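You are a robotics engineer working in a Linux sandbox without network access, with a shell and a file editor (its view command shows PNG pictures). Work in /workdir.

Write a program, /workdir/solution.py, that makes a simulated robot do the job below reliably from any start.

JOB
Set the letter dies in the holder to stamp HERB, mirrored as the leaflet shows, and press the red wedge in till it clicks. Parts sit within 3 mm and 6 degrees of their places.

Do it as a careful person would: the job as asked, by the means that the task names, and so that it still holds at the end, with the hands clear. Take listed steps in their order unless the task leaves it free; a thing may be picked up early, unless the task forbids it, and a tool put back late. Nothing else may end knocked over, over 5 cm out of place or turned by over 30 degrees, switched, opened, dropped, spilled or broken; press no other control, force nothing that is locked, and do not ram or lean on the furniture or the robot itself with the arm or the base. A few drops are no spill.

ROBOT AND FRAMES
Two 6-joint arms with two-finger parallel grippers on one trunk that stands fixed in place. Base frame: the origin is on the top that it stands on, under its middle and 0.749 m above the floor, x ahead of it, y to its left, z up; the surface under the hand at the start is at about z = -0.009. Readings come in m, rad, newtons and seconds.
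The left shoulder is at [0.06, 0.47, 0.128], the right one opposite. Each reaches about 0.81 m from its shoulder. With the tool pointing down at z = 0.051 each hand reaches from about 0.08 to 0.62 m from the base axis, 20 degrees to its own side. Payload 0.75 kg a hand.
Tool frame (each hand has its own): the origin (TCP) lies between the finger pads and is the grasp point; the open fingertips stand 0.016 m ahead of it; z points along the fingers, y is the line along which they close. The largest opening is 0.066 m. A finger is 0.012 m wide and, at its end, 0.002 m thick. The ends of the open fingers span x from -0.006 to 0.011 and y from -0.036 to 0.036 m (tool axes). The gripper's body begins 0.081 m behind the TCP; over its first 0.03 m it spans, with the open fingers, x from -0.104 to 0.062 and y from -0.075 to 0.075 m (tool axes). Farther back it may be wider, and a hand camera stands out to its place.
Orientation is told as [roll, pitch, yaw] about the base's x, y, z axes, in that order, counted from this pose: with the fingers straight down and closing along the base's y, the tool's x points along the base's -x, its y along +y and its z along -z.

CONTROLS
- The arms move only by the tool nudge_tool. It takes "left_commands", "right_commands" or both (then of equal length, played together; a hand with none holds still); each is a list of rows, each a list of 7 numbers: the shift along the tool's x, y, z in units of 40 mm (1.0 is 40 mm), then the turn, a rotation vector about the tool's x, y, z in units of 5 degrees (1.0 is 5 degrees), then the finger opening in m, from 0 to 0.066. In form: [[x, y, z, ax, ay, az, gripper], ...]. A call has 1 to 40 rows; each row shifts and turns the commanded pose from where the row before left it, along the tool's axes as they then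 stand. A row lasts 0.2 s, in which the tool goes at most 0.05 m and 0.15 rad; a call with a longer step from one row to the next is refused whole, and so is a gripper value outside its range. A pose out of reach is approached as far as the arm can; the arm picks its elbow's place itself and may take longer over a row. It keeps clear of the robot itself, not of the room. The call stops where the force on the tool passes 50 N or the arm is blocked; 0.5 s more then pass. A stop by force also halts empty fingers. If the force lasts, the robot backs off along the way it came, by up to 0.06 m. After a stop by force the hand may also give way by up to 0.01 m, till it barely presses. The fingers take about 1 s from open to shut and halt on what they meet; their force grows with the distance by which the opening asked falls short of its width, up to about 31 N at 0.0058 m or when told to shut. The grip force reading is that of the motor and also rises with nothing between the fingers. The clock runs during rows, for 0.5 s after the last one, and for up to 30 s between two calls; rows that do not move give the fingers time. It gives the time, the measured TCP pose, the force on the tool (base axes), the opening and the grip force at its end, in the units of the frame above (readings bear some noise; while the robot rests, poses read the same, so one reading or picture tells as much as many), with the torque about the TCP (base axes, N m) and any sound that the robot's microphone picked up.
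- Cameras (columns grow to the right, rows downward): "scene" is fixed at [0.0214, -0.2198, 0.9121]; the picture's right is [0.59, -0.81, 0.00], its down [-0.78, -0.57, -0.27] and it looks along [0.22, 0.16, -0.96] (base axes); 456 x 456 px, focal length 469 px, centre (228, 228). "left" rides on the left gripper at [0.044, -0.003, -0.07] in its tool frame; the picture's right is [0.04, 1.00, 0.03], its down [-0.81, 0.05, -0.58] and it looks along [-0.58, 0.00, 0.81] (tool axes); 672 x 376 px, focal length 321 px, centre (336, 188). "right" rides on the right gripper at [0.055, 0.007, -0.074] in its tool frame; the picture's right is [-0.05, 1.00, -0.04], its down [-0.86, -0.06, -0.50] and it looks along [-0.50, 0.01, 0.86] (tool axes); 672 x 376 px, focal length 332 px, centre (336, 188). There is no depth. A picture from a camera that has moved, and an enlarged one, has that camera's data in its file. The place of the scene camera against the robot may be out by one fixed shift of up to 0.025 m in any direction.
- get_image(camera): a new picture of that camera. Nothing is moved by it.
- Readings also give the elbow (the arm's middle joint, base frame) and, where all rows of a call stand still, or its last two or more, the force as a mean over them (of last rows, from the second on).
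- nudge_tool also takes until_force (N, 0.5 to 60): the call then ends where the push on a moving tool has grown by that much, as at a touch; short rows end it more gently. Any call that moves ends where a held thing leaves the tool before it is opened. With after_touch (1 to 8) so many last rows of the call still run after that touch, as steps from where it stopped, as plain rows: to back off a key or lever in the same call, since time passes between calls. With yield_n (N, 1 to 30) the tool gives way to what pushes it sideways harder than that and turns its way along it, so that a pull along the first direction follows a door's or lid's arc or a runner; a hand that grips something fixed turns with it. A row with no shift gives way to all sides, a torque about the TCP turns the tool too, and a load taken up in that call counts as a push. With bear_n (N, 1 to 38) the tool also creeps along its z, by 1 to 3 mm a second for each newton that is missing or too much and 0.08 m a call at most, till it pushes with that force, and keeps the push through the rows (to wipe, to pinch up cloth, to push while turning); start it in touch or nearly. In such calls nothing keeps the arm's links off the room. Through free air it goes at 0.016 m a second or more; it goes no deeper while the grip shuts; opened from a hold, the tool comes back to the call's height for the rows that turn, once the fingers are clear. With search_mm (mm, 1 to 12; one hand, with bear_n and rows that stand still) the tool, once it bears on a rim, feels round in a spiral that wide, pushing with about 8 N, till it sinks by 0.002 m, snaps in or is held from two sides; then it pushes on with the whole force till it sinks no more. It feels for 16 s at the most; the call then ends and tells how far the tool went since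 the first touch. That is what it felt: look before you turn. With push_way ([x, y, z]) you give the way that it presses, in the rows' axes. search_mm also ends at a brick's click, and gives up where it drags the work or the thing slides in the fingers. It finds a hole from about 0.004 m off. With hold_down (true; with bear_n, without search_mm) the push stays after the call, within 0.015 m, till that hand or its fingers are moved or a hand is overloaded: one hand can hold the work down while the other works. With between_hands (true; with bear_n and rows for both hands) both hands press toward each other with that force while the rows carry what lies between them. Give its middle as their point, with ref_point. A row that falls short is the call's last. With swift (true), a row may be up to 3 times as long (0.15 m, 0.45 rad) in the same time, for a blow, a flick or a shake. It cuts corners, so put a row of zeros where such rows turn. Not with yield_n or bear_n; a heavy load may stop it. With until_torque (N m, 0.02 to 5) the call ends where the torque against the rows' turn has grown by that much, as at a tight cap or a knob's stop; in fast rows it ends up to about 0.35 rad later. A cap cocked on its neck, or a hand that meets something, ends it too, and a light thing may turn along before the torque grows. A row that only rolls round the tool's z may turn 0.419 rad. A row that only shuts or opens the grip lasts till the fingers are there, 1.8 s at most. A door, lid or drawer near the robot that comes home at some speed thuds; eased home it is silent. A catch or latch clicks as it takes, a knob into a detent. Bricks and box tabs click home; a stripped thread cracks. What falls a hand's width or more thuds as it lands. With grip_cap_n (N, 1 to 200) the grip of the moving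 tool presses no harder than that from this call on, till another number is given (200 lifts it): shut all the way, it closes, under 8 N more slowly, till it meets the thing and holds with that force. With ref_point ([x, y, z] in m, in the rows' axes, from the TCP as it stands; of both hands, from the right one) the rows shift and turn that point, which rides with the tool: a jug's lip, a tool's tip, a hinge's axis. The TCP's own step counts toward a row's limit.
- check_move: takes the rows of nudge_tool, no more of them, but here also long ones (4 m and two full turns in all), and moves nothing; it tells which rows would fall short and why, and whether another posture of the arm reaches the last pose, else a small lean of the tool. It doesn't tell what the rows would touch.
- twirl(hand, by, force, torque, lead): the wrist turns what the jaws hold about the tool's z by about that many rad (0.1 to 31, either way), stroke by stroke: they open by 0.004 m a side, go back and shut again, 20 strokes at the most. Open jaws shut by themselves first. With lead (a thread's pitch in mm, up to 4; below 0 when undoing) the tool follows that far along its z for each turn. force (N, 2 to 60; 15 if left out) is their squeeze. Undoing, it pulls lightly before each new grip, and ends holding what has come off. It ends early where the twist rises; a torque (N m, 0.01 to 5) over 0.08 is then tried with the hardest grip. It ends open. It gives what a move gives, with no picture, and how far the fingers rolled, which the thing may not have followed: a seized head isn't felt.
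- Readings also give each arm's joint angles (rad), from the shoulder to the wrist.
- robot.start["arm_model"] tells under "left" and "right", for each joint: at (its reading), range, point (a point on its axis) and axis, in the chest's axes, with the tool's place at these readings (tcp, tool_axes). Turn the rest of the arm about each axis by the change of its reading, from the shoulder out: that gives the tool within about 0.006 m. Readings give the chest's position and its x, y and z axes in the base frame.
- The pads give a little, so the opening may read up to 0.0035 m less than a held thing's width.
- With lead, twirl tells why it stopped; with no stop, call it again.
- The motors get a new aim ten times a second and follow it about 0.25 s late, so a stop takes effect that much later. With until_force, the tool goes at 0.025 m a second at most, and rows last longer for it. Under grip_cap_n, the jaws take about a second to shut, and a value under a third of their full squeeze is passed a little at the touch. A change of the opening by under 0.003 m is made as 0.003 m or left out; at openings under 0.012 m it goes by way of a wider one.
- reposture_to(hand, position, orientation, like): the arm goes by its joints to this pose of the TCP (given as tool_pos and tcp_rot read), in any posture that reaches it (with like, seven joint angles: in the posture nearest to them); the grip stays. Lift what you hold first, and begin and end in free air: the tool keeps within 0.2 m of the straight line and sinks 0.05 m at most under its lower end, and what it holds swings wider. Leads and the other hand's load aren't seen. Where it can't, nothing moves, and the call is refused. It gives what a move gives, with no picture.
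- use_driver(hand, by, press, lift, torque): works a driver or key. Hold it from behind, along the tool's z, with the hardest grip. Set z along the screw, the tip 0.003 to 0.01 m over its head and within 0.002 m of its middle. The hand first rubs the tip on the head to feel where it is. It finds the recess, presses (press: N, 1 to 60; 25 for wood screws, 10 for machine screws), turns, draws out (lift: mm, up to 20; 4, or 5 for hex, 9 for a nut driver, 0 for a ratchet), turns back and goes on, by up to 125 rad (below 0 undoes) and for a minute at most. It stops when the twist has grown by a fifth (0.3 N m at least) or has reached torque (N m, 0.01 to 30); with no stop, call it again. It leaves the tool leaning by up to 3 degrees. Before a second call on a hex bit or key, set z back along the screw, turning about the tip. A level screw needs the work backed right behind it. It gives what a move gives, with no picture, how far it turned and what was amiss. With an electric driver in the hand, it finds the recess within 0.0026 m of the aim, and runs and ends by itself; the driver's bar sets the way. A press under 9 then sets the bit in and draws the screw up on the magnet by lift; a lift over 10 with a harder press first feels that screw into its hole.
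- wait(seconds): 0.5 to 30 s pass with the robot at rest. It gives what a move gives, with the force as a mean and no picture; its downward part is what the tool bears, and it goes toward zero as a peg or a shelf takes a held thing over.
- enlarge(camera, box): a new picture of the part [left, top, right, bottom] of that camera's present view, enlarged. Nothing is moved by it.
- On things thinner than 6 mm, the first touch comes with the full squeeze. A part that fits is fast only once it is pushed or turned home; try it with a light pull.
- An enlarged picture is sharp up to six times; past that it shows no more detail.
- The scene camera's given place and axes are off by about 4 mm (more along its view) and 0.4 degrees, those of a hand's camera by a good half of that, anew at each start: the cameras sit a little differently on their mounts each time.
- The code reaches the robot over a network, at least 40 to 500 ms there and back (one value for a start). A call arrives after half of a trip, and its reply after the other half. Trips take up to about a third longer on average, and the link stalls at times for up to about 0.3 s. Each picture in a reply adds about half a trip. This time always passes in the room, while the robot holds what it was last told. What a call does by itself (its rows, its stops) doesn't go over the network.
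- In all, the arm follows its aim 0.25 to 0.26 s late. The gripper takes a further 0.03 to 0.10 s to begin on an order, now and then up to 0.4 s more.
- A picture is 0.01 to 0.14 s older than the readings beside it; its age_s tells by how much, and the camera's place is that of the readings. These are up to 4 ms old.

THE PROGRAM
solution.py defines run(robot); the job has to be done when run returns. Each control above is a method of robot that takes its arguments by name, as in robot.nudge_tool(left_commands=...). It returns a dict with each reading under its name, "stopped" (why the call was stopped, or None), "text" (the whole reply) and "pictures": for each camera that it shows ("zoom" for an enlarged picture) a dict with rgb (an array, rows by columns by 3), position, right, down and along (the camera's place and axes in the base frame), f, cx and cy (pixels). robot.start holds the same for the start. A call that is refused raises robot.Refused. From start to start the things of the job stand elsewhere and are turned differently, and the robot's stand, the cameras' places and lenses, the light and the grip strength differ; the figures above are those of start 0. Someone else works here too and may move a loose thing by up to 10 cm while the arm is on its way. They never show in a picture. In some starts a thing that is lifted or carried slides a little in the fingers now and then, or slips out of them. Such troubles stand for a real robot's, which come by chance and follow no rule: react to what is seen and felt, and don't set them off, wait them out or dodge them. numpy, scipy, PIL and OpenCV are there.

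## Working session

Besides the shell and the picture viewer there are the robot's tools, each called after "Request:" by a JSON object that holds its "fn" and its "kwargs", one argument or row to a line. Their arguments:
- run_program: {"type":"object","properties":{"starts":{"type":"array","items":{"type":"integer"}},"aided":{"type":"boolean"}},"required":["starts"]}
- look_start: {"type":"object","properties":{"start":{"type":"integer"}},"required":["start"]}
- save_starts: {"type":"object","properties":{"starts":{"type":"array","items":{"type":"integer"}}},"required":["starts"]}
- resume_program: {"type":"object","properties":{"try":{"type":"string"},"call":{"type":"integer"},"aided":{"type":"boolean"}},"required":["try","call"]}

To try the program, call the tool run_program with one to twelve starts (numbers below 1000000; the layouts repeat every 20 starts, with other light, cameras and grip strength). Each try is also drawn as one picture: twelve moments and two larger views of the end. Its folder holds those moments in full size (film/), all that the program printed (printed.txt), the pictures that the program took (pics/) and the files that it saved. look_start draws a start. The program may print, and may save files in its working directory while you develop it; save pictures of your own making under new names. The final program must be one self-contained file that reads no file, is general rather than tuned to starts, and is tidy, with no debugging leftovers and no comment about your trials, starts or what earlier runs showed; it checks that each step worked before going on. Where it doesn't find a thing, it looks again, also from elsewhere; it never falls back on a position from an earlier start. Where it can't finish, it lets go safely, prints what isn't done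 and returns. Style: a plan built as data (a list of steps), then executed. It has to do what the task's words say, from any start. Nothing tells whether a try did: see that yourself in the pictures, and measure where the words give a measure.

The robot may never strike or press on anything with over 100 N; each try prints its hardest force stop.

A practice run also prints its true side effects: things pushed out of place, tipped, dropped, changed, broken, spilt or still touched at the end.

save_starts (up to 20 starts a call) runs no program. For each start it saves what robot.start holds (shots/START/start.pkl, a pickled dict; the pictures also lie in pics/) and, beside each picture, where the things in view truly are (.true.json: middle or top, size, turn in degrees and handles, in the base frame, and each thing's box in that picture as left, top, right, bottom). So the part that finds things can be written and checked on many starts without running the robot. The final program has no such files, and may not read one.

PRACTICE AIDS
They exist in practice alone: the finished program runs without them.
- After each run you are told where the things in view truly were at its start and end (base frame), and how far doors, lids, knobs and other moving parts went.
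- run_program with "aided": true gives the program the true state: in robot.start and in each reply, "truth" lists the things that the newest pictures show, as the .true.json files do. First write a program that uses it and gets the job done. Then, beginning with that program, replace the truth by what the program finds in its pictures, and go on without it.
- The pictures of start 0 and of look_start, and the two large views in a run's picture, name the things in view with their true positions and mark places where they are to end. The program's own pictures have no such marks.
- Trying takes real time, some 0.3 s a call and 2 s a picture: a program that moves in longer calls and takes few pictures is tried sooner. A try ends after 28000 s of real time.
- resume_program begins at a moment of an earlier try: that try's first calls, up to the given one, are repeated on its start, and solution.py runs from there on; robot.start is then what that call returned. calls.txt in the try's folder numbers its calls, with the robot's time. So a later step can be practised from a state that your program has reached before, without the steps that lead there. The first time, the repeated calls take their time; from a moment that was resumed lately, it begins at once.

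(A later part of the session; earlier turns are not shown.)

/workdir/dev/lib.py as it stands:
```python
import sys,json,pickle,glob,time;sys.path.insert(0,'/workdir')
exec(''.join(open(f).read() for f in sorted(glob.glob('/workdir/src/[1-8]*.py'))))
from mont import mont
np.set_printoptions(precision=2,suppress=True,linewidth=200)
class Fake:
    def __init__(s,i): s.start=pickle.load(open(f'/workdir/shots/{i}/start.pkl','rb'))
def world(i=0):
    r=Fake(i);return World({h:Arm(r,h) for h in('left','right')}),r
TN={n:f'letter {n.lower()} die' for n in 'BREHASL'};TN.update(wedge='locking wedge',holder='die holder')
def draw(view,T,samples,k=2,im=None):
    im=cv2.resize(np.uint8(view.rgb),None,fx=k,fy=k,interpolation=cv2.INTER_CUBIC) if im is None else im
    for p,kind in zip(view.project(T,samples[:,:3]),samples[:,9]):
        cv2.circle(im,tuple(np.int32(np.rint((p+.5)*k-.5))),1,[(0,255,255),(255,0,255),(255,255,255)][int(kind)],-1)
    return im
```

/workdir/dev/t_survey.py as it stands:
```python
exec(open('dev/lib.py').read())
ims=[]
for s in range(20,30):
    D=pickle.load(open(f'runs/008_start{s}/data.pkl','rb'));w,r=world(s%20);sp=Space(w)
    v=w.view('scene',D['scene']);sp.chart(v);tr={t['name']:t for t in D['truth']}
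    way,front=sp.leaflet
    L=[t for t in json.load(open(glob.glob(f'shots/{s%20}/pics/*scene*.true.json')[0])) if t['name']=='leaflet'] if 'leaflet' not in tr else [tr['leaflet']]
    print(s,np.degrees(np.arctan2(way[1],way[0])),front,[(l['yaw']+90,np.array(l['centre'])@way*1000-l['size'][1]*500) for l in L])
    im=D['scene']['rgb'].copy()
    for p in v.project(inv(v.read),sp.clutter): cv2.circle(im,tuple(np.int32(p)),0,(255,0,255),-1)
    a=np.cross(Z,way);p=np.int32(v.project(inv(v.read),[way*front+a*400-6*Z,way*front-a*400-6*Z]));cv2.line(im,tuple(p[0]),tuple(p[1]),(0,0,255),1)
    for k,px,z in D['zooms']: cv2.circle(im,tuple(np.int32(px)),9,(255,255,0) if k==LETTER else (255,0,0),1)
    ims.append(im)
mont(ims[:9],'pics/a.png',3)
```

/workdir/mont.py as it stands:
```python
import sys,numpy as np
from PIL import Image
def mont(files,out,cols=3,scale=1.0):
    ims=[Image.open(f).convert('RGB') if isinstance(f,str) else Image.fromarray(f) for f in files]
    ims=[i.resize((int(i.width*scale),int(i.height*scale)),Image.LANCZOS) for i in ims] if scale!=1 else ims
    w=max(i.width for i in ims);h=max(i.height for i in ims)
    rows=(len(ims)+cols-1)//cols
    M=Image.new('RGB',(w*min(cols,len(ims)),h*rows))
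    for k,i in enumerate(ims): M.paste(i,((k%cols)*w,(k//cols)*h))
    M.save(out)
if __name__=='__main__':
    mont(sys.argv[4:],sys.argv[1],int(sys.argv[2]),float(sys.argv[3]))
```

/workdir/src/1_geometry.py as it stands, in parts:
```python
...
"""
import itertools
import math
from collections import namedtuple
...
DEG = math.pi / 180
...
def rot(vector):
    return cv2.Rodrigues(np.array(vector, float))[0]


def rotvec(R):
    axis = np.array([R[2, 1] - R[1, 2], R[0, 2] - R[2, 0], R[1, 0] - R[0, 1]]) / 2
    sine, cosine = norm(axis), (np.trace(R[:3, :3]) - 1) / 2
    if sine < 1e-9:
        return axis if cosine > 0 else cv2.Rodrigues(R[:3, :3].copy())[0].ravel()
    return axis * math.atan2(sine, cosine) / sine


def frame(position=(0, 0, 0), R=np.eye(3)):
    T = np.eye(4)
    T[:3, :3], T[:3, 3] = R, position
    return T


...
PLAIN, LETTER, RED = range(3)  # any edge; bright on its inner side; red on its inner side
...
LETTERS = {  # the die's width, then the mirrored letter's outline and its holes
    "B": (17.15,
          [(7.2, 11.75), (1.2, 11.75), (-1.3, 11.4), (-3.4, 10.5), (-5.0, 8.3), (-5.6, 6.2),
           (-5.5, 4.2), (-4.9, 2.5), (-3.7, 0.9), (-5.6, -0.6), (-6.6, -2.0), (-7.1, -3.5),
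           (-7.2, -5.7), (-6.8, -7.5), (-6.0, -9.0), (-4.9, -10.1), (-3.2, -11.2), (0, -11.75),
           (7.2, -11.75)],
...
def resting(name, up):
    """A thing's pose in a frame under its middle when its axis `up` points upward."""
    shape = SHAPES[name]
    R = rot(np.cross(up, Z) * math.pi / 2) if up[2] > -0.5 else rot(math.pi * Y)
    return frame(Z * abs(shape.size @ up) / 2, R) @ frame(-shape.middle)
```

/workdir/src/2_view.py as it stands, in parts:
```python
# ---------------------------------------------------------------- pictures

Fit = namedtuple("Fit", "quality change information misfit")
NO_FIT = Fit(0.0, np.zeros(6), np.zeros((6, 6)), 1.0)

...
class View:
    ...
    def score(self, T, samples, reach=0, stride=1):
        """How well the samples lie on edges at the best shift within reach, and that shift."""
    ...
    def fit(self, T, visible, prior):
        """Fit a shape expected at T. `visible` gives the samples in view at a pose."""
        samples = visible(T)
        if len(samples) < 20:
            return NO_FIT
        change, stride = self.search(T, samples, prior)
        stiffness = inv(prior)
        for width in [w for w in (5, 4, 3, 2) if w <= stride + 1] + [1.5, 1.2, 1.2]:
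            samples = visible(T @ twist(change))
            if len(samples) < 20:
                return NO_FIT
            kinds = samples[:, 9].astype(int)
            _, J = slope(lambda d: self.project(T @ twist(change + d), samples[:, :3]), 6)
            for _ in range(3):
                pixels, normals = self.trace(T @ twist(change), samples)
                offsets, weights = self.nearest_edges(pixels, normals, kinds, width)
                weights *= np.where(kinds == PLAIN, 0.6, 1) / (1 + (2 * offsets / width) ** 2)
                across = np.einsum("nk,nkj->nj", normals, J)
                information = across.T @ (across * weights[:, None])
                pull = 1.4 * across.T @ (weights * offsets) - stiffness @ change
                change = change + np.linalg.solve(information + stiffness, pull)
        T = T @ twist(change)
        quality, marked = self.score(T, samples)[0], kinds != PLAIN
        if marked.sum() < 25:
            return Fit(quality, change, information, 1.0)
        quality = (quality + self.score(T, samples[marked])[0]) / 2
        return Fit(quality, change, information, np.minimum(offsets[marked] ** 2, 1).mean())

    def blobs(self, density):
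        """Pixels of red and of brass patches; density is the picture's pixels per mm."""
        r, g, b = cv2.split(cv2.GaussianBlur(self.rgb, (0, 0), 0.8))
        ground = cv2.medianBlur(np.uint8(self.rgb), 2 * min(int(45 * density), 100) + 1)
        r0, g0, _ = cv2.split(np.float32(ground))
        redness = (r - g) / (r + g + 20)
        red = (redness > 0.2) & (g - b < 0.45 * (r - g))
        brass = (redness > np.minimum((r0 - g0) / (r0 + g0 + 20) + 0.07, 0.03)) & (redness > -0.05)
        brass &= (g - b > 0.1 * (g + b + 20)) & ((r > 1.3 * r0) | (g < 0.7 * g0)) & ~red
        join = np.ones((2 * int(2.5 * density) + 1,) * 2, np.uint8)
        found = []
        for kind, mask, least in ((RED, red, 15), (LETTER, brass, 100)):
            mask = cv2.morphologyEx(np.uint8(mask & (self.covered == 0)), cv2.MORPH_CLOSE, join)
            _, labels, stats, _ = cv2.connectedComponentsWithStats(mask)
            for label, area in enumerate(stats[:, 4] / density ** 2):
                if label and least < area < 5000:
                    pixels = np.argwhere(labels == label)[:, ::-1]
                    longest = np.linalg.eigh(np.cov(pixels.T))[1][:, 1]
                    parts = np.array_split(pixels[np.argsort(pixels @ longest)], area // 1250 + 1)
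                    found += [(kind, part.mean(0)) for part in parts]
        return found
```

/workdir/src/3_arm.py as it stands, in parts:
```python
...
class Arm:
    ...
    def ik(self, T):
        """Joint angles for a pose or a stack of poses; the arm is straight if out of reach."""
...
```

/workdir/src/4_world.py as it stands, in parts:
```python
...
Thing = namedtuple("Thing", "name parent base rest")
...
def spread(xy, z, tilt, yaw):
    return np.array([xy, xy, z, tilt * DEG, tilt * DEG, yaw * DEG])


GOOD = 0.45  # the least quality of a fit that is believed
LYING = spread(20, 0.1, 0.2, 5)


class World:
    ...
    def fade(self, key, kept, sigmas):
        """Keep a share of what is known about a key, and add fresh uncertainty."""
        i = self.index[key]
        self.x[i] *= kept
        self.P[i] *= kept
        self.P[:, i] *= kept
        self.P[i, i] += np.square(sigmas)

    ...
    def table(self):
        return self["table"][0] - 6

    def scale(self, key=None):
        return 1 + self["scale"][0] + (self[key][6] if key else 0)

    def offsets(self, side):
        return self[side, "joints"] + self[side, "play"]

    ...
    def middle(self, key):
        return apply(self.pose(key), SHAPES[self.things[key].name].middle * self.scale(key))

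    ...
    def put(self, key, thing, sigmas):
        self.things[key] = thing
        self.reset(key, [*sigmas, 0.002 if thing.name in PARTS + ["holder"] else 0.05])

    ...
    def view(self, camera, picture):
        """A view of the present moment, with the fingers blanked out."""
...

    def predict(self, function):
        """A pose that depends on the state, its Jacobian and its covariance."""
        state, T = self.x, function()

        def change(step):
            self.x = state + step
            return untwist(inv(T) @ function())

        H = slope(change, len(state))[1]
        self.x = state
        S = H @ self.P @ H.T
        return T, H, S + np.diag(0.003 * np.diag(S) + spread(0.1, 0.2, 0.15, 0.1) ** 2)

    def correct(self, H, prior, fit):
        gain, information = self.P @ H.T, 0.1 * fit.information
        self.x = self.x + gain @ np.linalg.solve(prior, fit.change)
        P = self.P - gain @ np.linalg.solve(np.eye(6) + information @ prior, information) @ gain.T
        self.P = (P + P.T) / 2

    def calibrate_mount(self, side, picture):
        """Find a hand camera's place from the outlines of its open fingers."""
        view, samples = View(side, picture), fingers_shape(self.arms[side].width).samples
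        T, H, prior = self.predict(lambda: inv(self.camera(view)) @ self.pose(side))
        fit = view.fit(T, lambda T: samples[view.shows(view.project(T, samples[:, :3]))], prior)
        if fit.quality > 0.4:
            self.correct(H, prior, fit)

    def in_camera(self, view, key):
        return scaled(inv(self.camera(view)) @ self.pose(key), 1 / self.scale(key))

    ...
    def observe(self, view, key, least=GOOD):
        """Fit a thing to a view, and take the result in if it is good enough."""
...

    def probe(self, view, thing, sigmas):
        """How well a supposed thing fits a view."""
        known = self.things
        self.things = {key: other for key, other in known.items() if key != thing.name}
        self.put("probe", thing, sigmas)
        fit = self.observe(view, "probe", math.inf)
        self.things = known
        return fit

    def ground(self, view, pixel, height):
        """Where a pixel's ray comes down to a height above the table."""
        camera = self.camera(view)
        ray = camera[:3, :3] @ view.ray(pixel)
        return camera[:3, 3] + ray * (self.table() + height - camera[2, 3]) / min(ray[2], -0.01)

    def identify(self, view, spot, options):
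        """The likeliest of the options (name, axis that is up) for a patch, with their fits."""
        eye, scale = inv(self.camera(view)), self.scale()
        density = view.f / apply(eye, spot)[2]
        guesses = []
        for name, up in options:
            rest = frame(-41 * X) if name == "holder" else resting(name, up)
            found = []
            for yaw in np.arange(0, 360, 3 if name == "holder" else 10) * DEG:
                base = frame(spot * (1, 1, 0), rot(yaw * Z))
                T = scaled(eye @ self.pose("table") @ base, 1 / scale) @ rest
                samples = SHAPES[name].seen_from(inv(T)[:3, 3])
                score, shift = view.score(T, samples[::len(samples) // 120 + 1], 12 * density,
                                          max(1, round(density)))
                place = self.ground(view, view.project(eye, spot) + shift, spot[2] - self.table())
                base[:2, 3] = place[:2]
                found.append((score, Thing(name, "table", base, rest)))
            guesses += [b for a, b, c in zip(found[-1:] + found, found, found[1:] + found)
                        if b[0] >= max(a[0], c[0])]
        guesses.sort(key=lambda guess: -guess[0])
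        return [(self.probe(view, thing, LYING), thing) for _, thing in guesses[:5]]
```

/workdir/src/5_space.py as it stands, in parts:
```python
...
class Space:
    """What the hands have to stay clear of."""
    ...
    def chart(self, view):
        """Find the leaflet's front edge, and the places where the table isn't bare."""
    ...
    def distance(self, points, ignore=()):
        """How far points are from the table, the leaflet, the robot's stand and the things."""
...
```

View /workdir/pics/a.png

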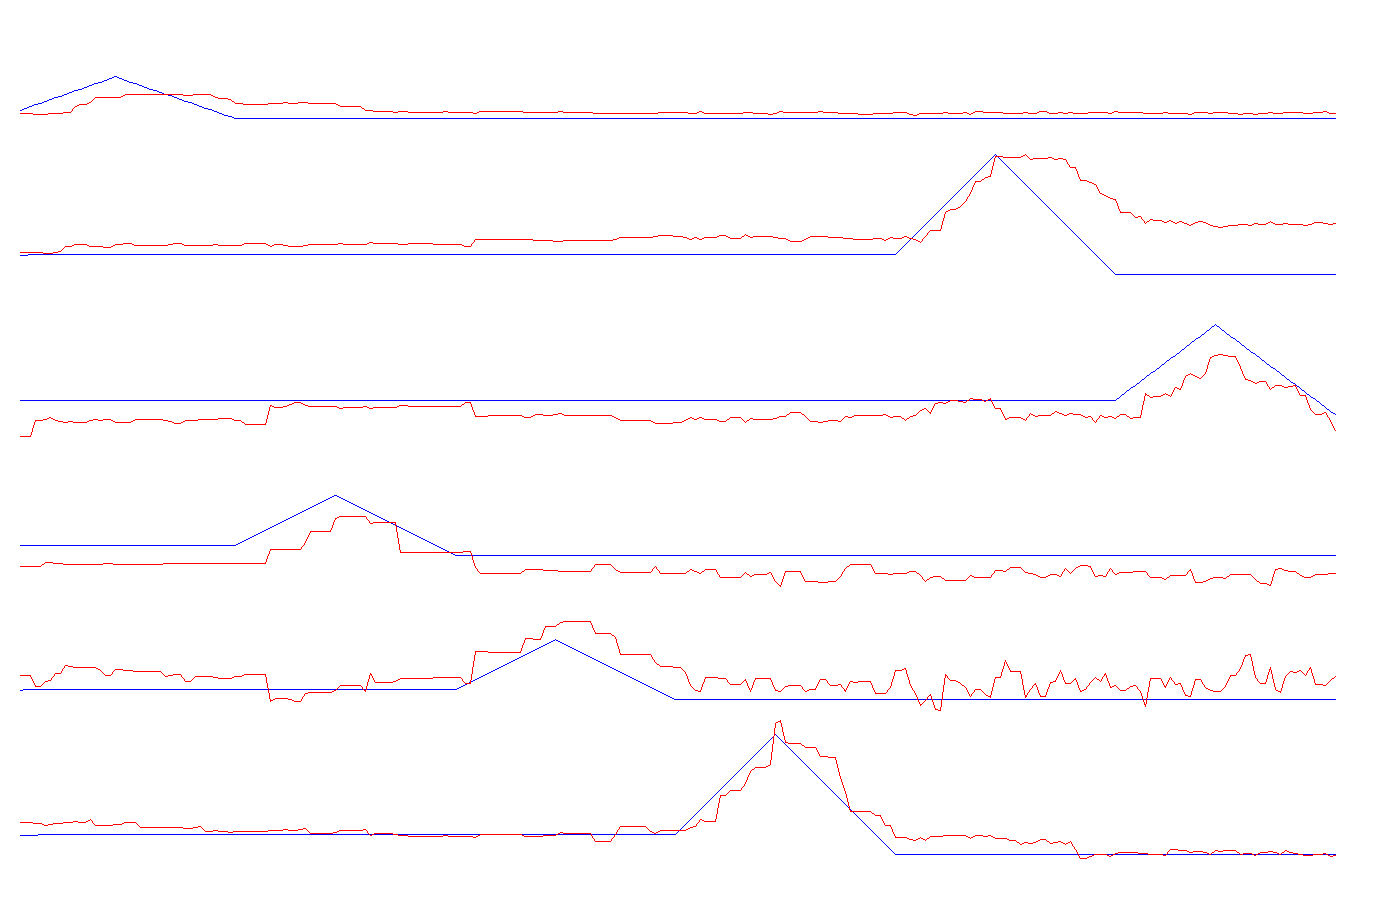

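```bash
cd /workdir && head -c 400 shots/0/pics/*scene*.true.json; cat >> dev/lib.py <<'E'
def truth(i):
    out={}
    for f in glob.glob(f'/workdir/shots/{i%20}/pics/*.true.json'):
        d=json.load(open(f))
        for t in [v for v in d.values() if isinstance(v,list)][0]: out[t['name']]=t
    return out
E
sed -i "s/^    L=.*/    L=[truth(s)['leaflet']]/" dev/t_survey.py; python dev/t_survey.py
```

```text
{"time_s": 0.0, "things": [{"name": "letter b die", "centre": [0.391, -0.002, 0.004], "size": [0.016, 0.026, 0.026], "yaw": 110.0, "tilt": 0, "foot_top_z": [-0.009, 0.018], "box": [242, 147, 253, 163]}, {"name": "letter r die", "centre": [0.343, -0.083, 0.004], "size": [0.017, 0.026, 0.026], "yaw": -47.0, "tilt": 0, "foot_top_z": [-0.009, 0.018], "box": [260, 185, 271, 201]}, {"name": "letter e di20 -8.0 468.26518802310426 [(-7.0, np.float64(496.08886441266475))]
21 1.0 534.5459962384808 [(0.0, np.float64(538.5588419092632))]
22 4.0 434.0183190546909 [(3.0, np.float64(428.32402228306626))]
23 5.0 366.1360226253002 [(5.0, np.float64(382.1789406340635))]
24 -7.0 434.8068818921985 [(-8.0, np.float64(437.8720571675959))]
25 -1.0 476.96412455873997 [(0.0, np.float64(478.9482433568612))]
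26 14.0 410.1809646154948 [(15.0, np.float64(425.0864198246925))]
27 10.0 491.2009042410777 [(9.0, np.float64(495.9339305832432))]
28 -14.0 455.7828815611199 [(-13.0, np.float64(455.6868170034162))]
29 4.0 532.4315978710307 [(4.0, np.float64(517.684839948792))]
```

View /workdir/pics/a.png

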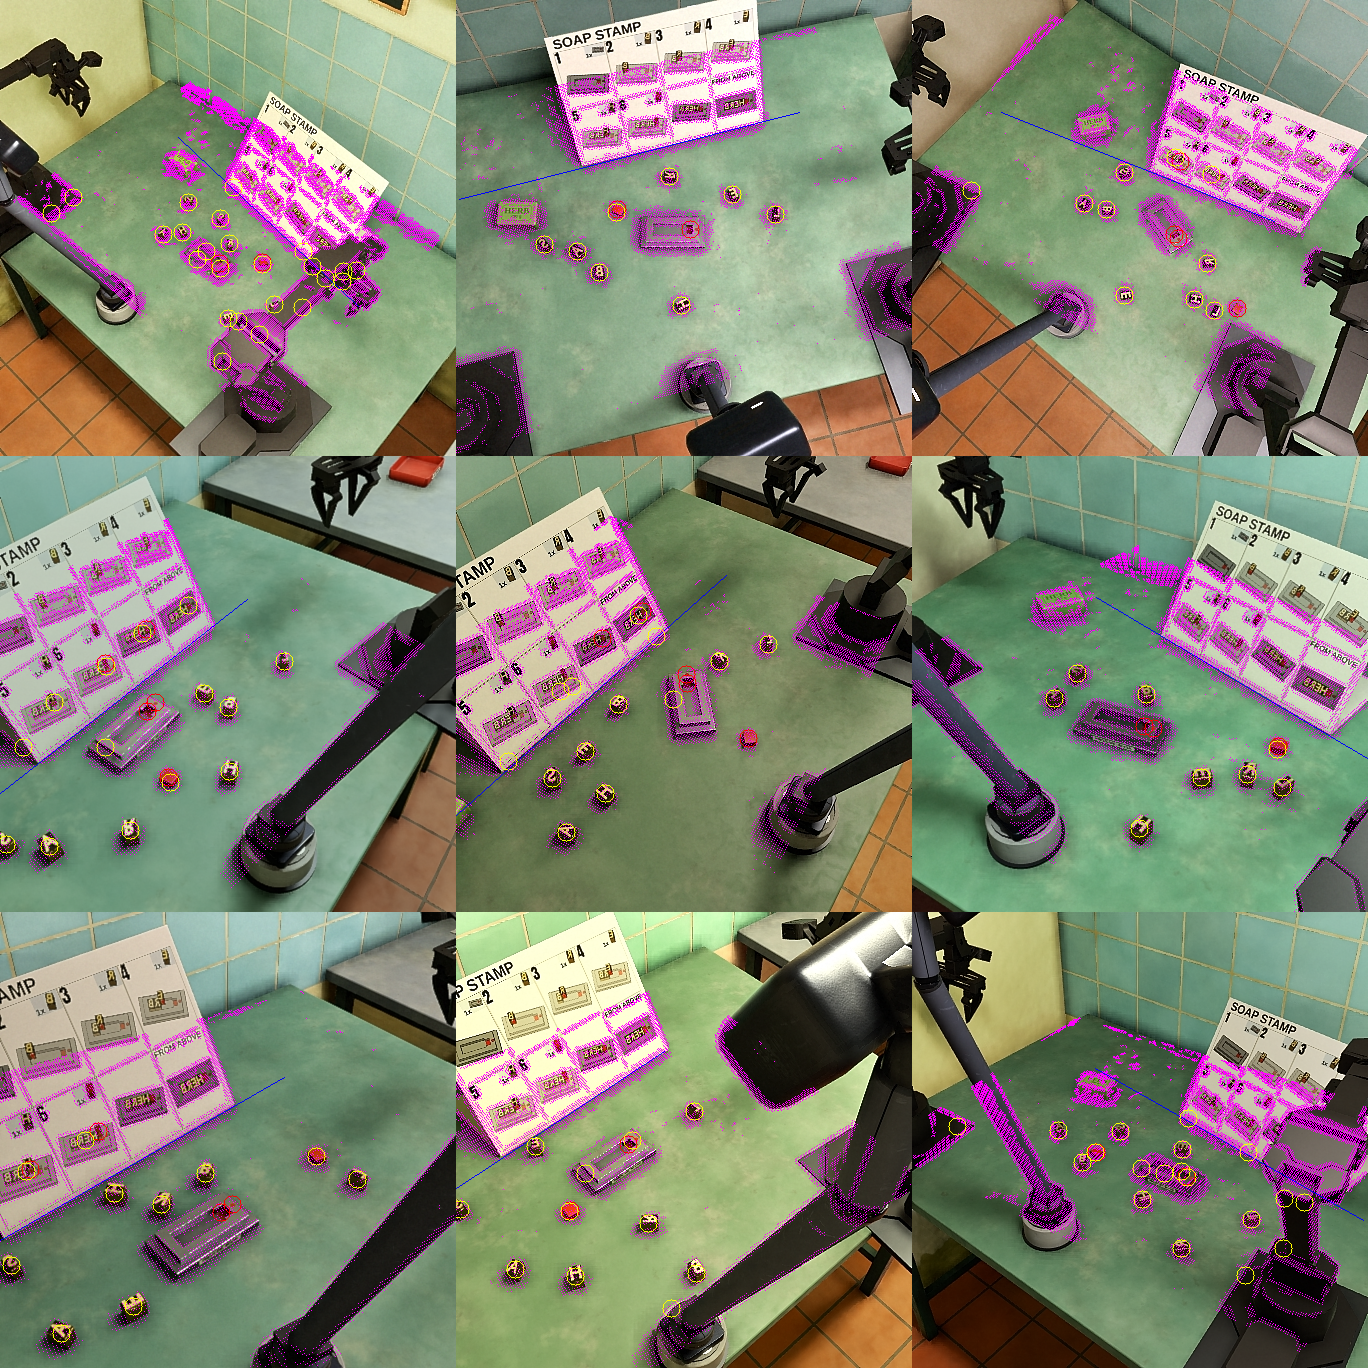

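```bash
cd /workdir && python - <<'E'
s=open('/workdir/src/4_world.py').read()
a=s.index("    def probe(");b=s.index("    def ground(")
s=s[:a]+'''    def discover(self, view, key, thing, least=GOOD):
        """Take up a thing that lies on the table, on the ray along which the view shows it."""
        self.put(key, thing, spread(100, 0.1, 0.2, 5))
        T, H, prior = self.predict(lambda: self.in_camera(view, key), 0)
        ray = T[:3, 3] @ T[:3, :3] / norm(T[:3, 3])
        self.correct(H, prior, NO_FIT._replace(information=np.pad(np.eye(3) - np.outer(ray, ray),
                                                                  (0, 3))))
        return self.observe(view, key, least)

    def probe(self, view, thing):
        """How well a supposed thing fits a view; what is known stays as it is."""
        return copy.deepcopy(self, {id(self.arms): self.arms}).discover(view, thing.name, thing)

'''+s[b:]
s=s.replace("def predict(self, function):","def predict(self, function, doubt=0.003):").replace("0.003 * np.diag(S)","doubt * np.diag(S)").replace("LYING = spread(20, 0.1, 0.2, 5)\n","").replace("thing, LYING)","thing)")
s=s.replace("def discover(self, view, key, thing, least=GOOD):","def discover(self, view, thing):").replace('''        self.put(key, thing, spread(100''','''        key = thing.name
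        self.put(key, thing, spread(100''').replace("return self.observe(view, key, least)","return self.observe(view, key)").replace("discover(view, thing.name, thing)","discover(view, thing)")
open('/workdir/src/4_world.py','w').write(s)
s=open('/workdir/src/1_geometry.py').read()
s=s.replace("import itertools\n","import copy\nimport itertools\n")
open('/workdir/src/1_geometry.py','w').write(s)
E
cat > dev/t_id.py <<'E'
exec(open('dev/lib.py').read())
for s in map(int,sys.argv[1:]):
    D=pickle.load(open(f'runs/008_start{s}/data.pkl','rb'));w,r=world(s%20);sp=Space(w)
    v=w.view('scene',D['scene']);sp.chart(v);tr=truth(s);t0=time.time()
    for k,px,z in D['zooms']:
        spot=w.ground(v,px,20 if k==LETTER else 14)
        if sp.distance(spot[None])[0]<5: continue
        zv=w.view('scene',z)
        res=w.identify(zv,spot,[(n,Z) for n in LETTERS] if k==LETTER else [('wedge',X),('holder',Z)])
        res.sort(key=lambda r:-r[0].quality)
        n=min([n for n in TN if TN[n] in tr],key=lambda n:norm(np.array(tr[TN[n]]['centre'][:2])*1000-spot[:2]))
        d=norm(np.array(tr[TN[n]]['centre'][:2])*1000-spot[:2])
        print(s,n[:2],f'{d:.0f}','|',' | '.join(f"{t.name[:2]} {(np.degrees(rotvec(t.base)[2])-tr[TN[n]]['yaw']+180)%360-180:.0f} {f.quality:.2f} {f.misfit:.2f}" for f,t in res[:2]))
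    print(round(time.time()-t0))
E
python dev/t_id.py 20 22 23 27 28
```

```text
20 we 31 | we 179 0.94 0.05 | we -1 0.93 0.03
20 ho 44 | ho -1 0.90 1.00 | we -1 0.30 0.45
20 B 95 | L 60 0.31 0.55 | A 40 0.28 0.48
20 A 304 | B 161 0.09 0.39 | L 161 0.07 0.40
20 S 35 | S 5 0.94 0.02 | S -175 0.92 0.09
20 B 31 | B 0 0.93 0.01 | E -180 0.75 0.35
20 H 32 | H -1 0.93 0.01 | H 179 0.93 0.01
20 A 31 | A 1 0.90 0.01 | L 161 0.51 0.26
20 R 30 | R -3 0.94 0.01 | B -3 0.66 0.42
20 ho 23 | L -91 0.29 0.30 | B 89 0.19 0.32
20 ho 56 | L -101 0.37 0.34 | B -101 0.30 0.35
20 we 123 | L 149 0.12 0.43 | S 59 0.11 0.50
20 we 43 | L 79 0.49 0.29 | B 89 0.44 0.36
20 ho 66 | L -1 0.40 0.35 | R 179 0.28 0.46
20 L 138 | A 108 0.27 0.46 | A -92 0.26 0.40
20 L 63 | L -162 0.29 0.34 | L 18 0.22 0.31
20 L 25 | L -2 0.69 0.21 | E -2 0.45 0.35
20 E 30 | E 4 0.94 0.02 | L -6 0.84 0.23
20 E 35 | L -76 0.30 0.35 | L 44 0.18 0.55
20 E 95 | L -76 0.25 0.34 | L 104 0.05 0.64
20 E 146 | L 114 0.28 0.35 | L 174 0.21 0.55
5
22 ho 42 | ho -0 0.90 1.00 | we -90 0.48 0.42
22 ho 55 | ho -0 0.91 1.00 | we -0 0.36 0.52
22 we 10 | we 179 0.91 0.03 | we -1 0.91 0.02
22 B 116 | S 14 0.94 0.03 | S -166 0.93 0.12
22 B 342 | L 64 0.15 0.34 | L 154 0.14 0.40
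22 B 48 | A -116 0.93 0.01 | L 44 0.48 0.38
22 B 13 | B 4 0.95 0.03 | L 4 0.79 0.20
22 R 8 | R -4 0.92 0.01 | B -4 0.71 0.36
22 E 12 | E 2 0.94 0.01 | L 2 0.81 0.31
22 H 10 | H -177 0.94 0.01 | H 3 0.94 0.01
22 L 10 | L -2 0.92 0.01 | B -2 0.57 0.28
3
23 ho 43 | ho 1 0.86 1.00 | we -88 0.58 0.27
23 ho 23 | ho 1 0.86 1.00 | we -88 0.58 0.29
23 we 26 | we 177 0.94 0.16 | we -3 0.94 0.11
23 L 36 | L 1 0.95 0.01 | E 1 0.61 0.29
23 E 31 | E -1 0.94 0.01 | L -1 0.78 0.34
23 B 30 | B 1 0.95 0.05 | E 1 0.73 0.29
23 ho 78 | L -178 0.21 0.46 | S -178 0.16 0.54
23 H 25 | H 178 0.94 0.02 | H -2 0.94 0.02
23 we 40 | E 87 0.38 0.33 | B 87 0.38 0.26
23 R 23 | R 3 0.95 0.05 | B 3 0.63 0.33
23 S 27 | S -2 0.95 0.03 | S 178 0.92 0.23
23 A 24 | A 3 0.94 0.02 | L 93 0.31 0.58
3
27 ho 22 | ho 2 0.79 1.00 | we 93 0.35 0.39
27 we 19 | we -3 0.93 0.15 | we 177 0.90 0.20
27 L 25 | L -1 0.94 0.01 | E -1 0.58 0.30
27 E 22 | E 5 0.97 0.01 | L 5 0.77 0.14
27 ho 31 | L 93 0.21 0.44 | A 3 0.17 0.45
27 we 57 | L -93 0.35 0.32 | R -83 0.33 0.24
27 S 21 | S 3 0.95 0.05 | S -177 0.87 0.25
27 we 25 | H 87 0.45 0.25 | H -93 0.45 0.26
27 R 22 | R 4 0.96 0.04 | B 4 0.71 0.34
27 A 16 | A -0 0.95 0.02 | L 170 0.44 0.46
27 B 22 | B 4 0.96 0.02 | R 4 0.67 0.44
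27 H 18 | H -1 0.96 0.01 | H 179 0.96 0.01
3
28 we 6 | we 175 0.95 0.12 | we -5 0.93 0.02
28 ho 29 | ho 0 0.89 1.00 | ho 27 0.38 1.00
28 E 112 | L -38 0.28 0.46 | A -78 0.25 0.36
28 A 5 | A 2 0.94 0.01 | L 92 0.50 0.41
28 S 6 | S 0 0.92 0.02 | S -180 0.91 0.08
28 E 8 | E 2 0.95 0.01 | L 2 0.84 0.21
28 we 12 | B -95 0.37 0.36 | R -95 0.34 0.34
28 E 137 | L 142 0.26 0.53 | H 142 0.26 0.53
28 B 7 | B -1 0.95 0.01 | E -1 0.75 0.22
28 ho 68 | E -90 0.22 0.46 | R -90 0.18 0.54
28 ho 18 | B -90 0.20 0.53 | B 90 0.18 0.48
28 ho 17 | L 0 0.40 0.30 | A 0 0.26 0.58
28 ho 33 | L 0 0.39 0.35 | A 90 0.29 0.48
28 H 8 | H 178 0.94 0.01 | H -2 0.94 0.01
28 L 110 | B -44 0.28 0.33 | L 56 0.24 0.53
28 L 83 | L -44 0.33 0.32 | A 86 0.26 0.37
28 L 13 | L -4 0.93 0.01 | B -4 0.61 0.33
28 R 9 | R -1 0.95 0.01 | B -1 0.74 0.34
28 L 88 | L 176 0.15 0.55 | A 166 0.13 0.56
5
```

```bash
cd /workdir && python - <<'E'
s=open('/workdir/src/2_view.py').read()
a=s.index("        if marked.sum() < 25:");b=s.index("    def blobs(")
s=s[:a]+'''        if marked.sum() >= 25:
            misses = offsets[marked] / max(1, 0.35 * self.f / T[2, 3])
            quality = (quality + self.score(T, samples[marked])[0]) / 2
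            quality -= np.minimum(misses ** 2, 1).mean()
        return Fit(quality, change, information)

'''+s[b:]
s=s.replace('"quality change information misfit"','"quality change information"').replace("np.zeros((6, 6)), 1.0)","np.zeros((6, 6)))")
open('/workdir/src/2_view.py','w').write(s)
E
cat > dev/t_ekf.py <<'E'
exec(open('dev/lib.py').read())
NT={v:k for k,v in TN.items()}
for s in map(int,sys.argv[1:]):
    D=pickle.load(open(f'runs/006_start{s}/data.pkl','rb'));w,r=world(s);t0=time.time()
    for h in w.arms: w.calibrate_mount(h,r.start['pictures'][h])
    last=None
    for p in D[3:]:
        n=NT[p['tag']];a=w.arms[p['side']];T=p['T'].copy();T[:3,3]*=1000;a.joints=a.ik(T);a.width=p['grip']*1000
        t=p['truth'][p['tag']]
        if n not in w.things:
            R=rot(t['yaw']*DEG*Z)
            w.put(n,Thing(n,'table',frame(np.array(t['centre'])*[1000,1000,0],R),resting(n,X if n=='wedge' else Z)),spread(8,.1,.2,2))
        v=w.view(p['side'],p)
        if (n,p['side'])!=last: print('\n',n,p['side'],end=': ');last=(n,p['side'])
        if n=='wedge':
            w2=copy.deepcopy(w,{id(w.arms):w.arms});th=w.things[n];w2.things[n]=th._replace(rest=frame(R=rot(math.pi*Z))@th.rest);w2.fade(n,1,[.5,.5,0,0,0,0,0]);print(f'({w2.observe(v,n).quality:.2f})',end='')
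        f=w.observe(v,n);print(f"{f.quality:.2f}{'z' if p['zoom'] else ''}",end=' ')
    print(round(time.time()-t0),'scale',w.scale(),'table',w.table(),t['foot_top_z'])
    for n in w.things:
        t=p['truth'][TN[n]];print(n,w.middle(n)-np.array(t['centre'])*1000,end=' ')
    for h in w.arms: print(w[h,'joints']/DEG,end=' ')
E
python dev/t_ekf.py 5 7 12
```

```text
 B left: 0.88 0.92z 0.87 0.94z 0.87 0.93z 0.75 0.93z 
 holder left: 0.83 0.88 0.88 0.86 0.90 0.89 0.88 0.83 0.86 0.89 
 S left: 0.88 0.91z 0.79 0.93z 0.82 0.92z 0.85 0.92z 
 A left: 0.89 0.95z 0.92 0.96z 0.89 0.94z 0.85 0.95z 
 R right: 0.82 0.93z 0.89 0.94z 0.78 0.94z 0.77 0.92z 
 E right: 0.85 0.95z 0.88 0.91z 0.87 0.94z 0.89 0.91z 
 H right: 0.78 0.95z 0.82 0.93z 0.88 0.96z 0.76 0.93z 
 wedge right: (0.52)0.53 (0.96)0.95z (0.85)0.83 (0.78)0.76z (0.65)0.61 (0.85)0.90z (0.82)0.86 (0.67)0.79z (0.80)0.84 (0.55)0.74z (0.82)0.83 (0.58)0.77z (0.81)0.87 (0.48)0.83z 
 holder right: 0.87 0.91 0.87 0.88 0.91 0.90 0.91 0.91 0.85 0.85 
 L right: 0.86 0.94z 0.86 0.94z 0.80 0.93z 0.83 0.87z 5 scale 1.0325384386563135 table -2.5364119662747378 [-0.003, 0.026]
B [ 1.23 -2.37  0.92] holder [ 1.51 -2.41  0.44] S [ 3.13 -2.54  0.91] A [ 3.31 -1.    0.5 ] R [-1.88 -2.48  0.89] E [-0.81 -1.56  0.89] H [-1.16  1.28  0.89] wedge [-3.16 -4.66  0.63] L [-3.93 -2.57  0.88] [ 0.74 -0.18  0.11  0.17 -1.84  0.96] [-1.72  0.19 -0.03  2.08  2.41 -1.58] 
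 E left: 0.88 0.94z 0.89 0.95z 0.90 0.92z 0.84 0.90z 
 H left: 0.89 0.94z 0.89 0.94z 0.89 0.95z 0.82 0.94z 
 wedge left: (0.68)0.68 (0.93)0.94z (0.82)0.89 (0.75)0.93z (0.67)0.64 (0.60)0.66z (0.78)0.90 (0.71)0.92z (0.76)0.83 (0.31)0.85z (0.85)0.89 (0.69)0.92z (0.75)0.81 (0.38)0.88z 
 holder left: 0.89 0.89 0.83 0.87 0.88 0.88 0.89 0.86 
 A left: 0.90 0.94z 0.90 0.93z 0.87 0.90z 0.84 0.95z 
 S left: 0.86 0.91z 0.87 0.92z 0.83 0.84z 0.84 0.90z 
 B right: 0.91 0.84z 
 R right: 0.94 0.94z 0.89 0.87z 0.92 0.90z 0.91 0.88z 
 holder right: 0.92 0.91 0.96 0.84 0.85 0.85 0.90 0.92 0.84 0.85 
 L right: 0.90 0.94z 0.91 0.91z 0.89 0.92z 0.91 0.94z 5 scale 0.9927390128903545 table 1.0866509545449334 [-0.003, 0.025]
E [1.5  3.41 3.98] H [ 1.32 -1.56  3.88] wedge [0.09 3.75 4.06] holder [1.45 2.61 3.45] A [0.59 1.55 3.8 ] S [-0.67  2.66  4.13] B [2.49 1.51 4.  ] R [2.36 1.66 3.94] L [2.21 3.2  3.6 ] [-1.05 -0.31 -0.51  1.63  1.82  1.77] [-1.53 -0.49  0.04  4.92 -0.75 -0.54] 
 B left: 0.64 0.89z 
 R left: 0.80 0.92z 0.85 0.93z 0.76 0.92z 0.82 0.92z 
 A left: 0.84 0.92z 0.80 0.91z 0.81 0.91z 0.78 0.90z 
 S left: 0.71 0.90z 0.81 0.91z 0.79 0.92z 0.77 0.85z 
 holder left: 0.86 0.85 0.84 0.87 0.89 0.84 0.86 0.85 
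 E right: 0.89 0.95z 0.91 0.95z 0.90 0.93z 0.86 0.92z 
 H right: 0.89 0.94z 0.91 0.95z 0.93 0.95z 0.90 0.94z 
 wedge right: (0.66)0.68 (0.89)0.92z (0.84)0.92 (0.74)0.93z (0.88)0.87 (0.81)0.94z (0.84)0.87 (0.67)0.88z (0.81)0.85 (0.59)0.85z (0.87)0.91 (0.68)0.82z (0.80)0.81 (0.86)0.87z 
 L right: 0.90 0.95z 0.86 0.93z 0.89 0.94z 0.86 0.92z 
 holder right: 0.88 0.92 0.89 0.91 0.91 0.92 0.91 0.90 0.91 0.89 5 scale 0.9595639393601754 table -1.1700702918710437 [-0.003, 0.023]
B [3.52 1.09 2.27] R [ 3.44 -1.6   2.24] A [ 4.4  -2.25  1.7 ] S [ 5.05 -3.32  1.52] holder [ 1.54 -3.06  1.75] E [1.28 1.81 2.23] H [ 3.39 -3.8   2.22] wedge [ 0.97 -5.42  1.53] L [-2.22 -2.88  1.48] [ 1.26  0.09 -0.02 -1.06 -2.9   2.81] [-1.71 -0.07 -0.28  2.18  1.68 -1.23] 
```

```bash
cd /workdir && sed -e "s/^        f=w.observe(v,n);.*/        f=w.observe(v,n)\n        if n=='wedge' and p['zoom']: T=w.in_camera(v,n);c=np.int32(v.project(T,[0,0,12])).clip(150,v.size-150);ims.append(draw(v,T,w.visible(v,n,T),1)[c[1]-150:c[1]+150,c[0]-150:c[0]+150])/" -e "s/^NT=/ims=[];NT=/" dev/t_ekf.py > dev/t_w.py; echo "mont(ims[:5]+ims[7:12],'pics/a.png',5)" >> dev/t_w.py; python dev/t_w.py 5 7 >/dev/null
```

```text
(no output)
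```

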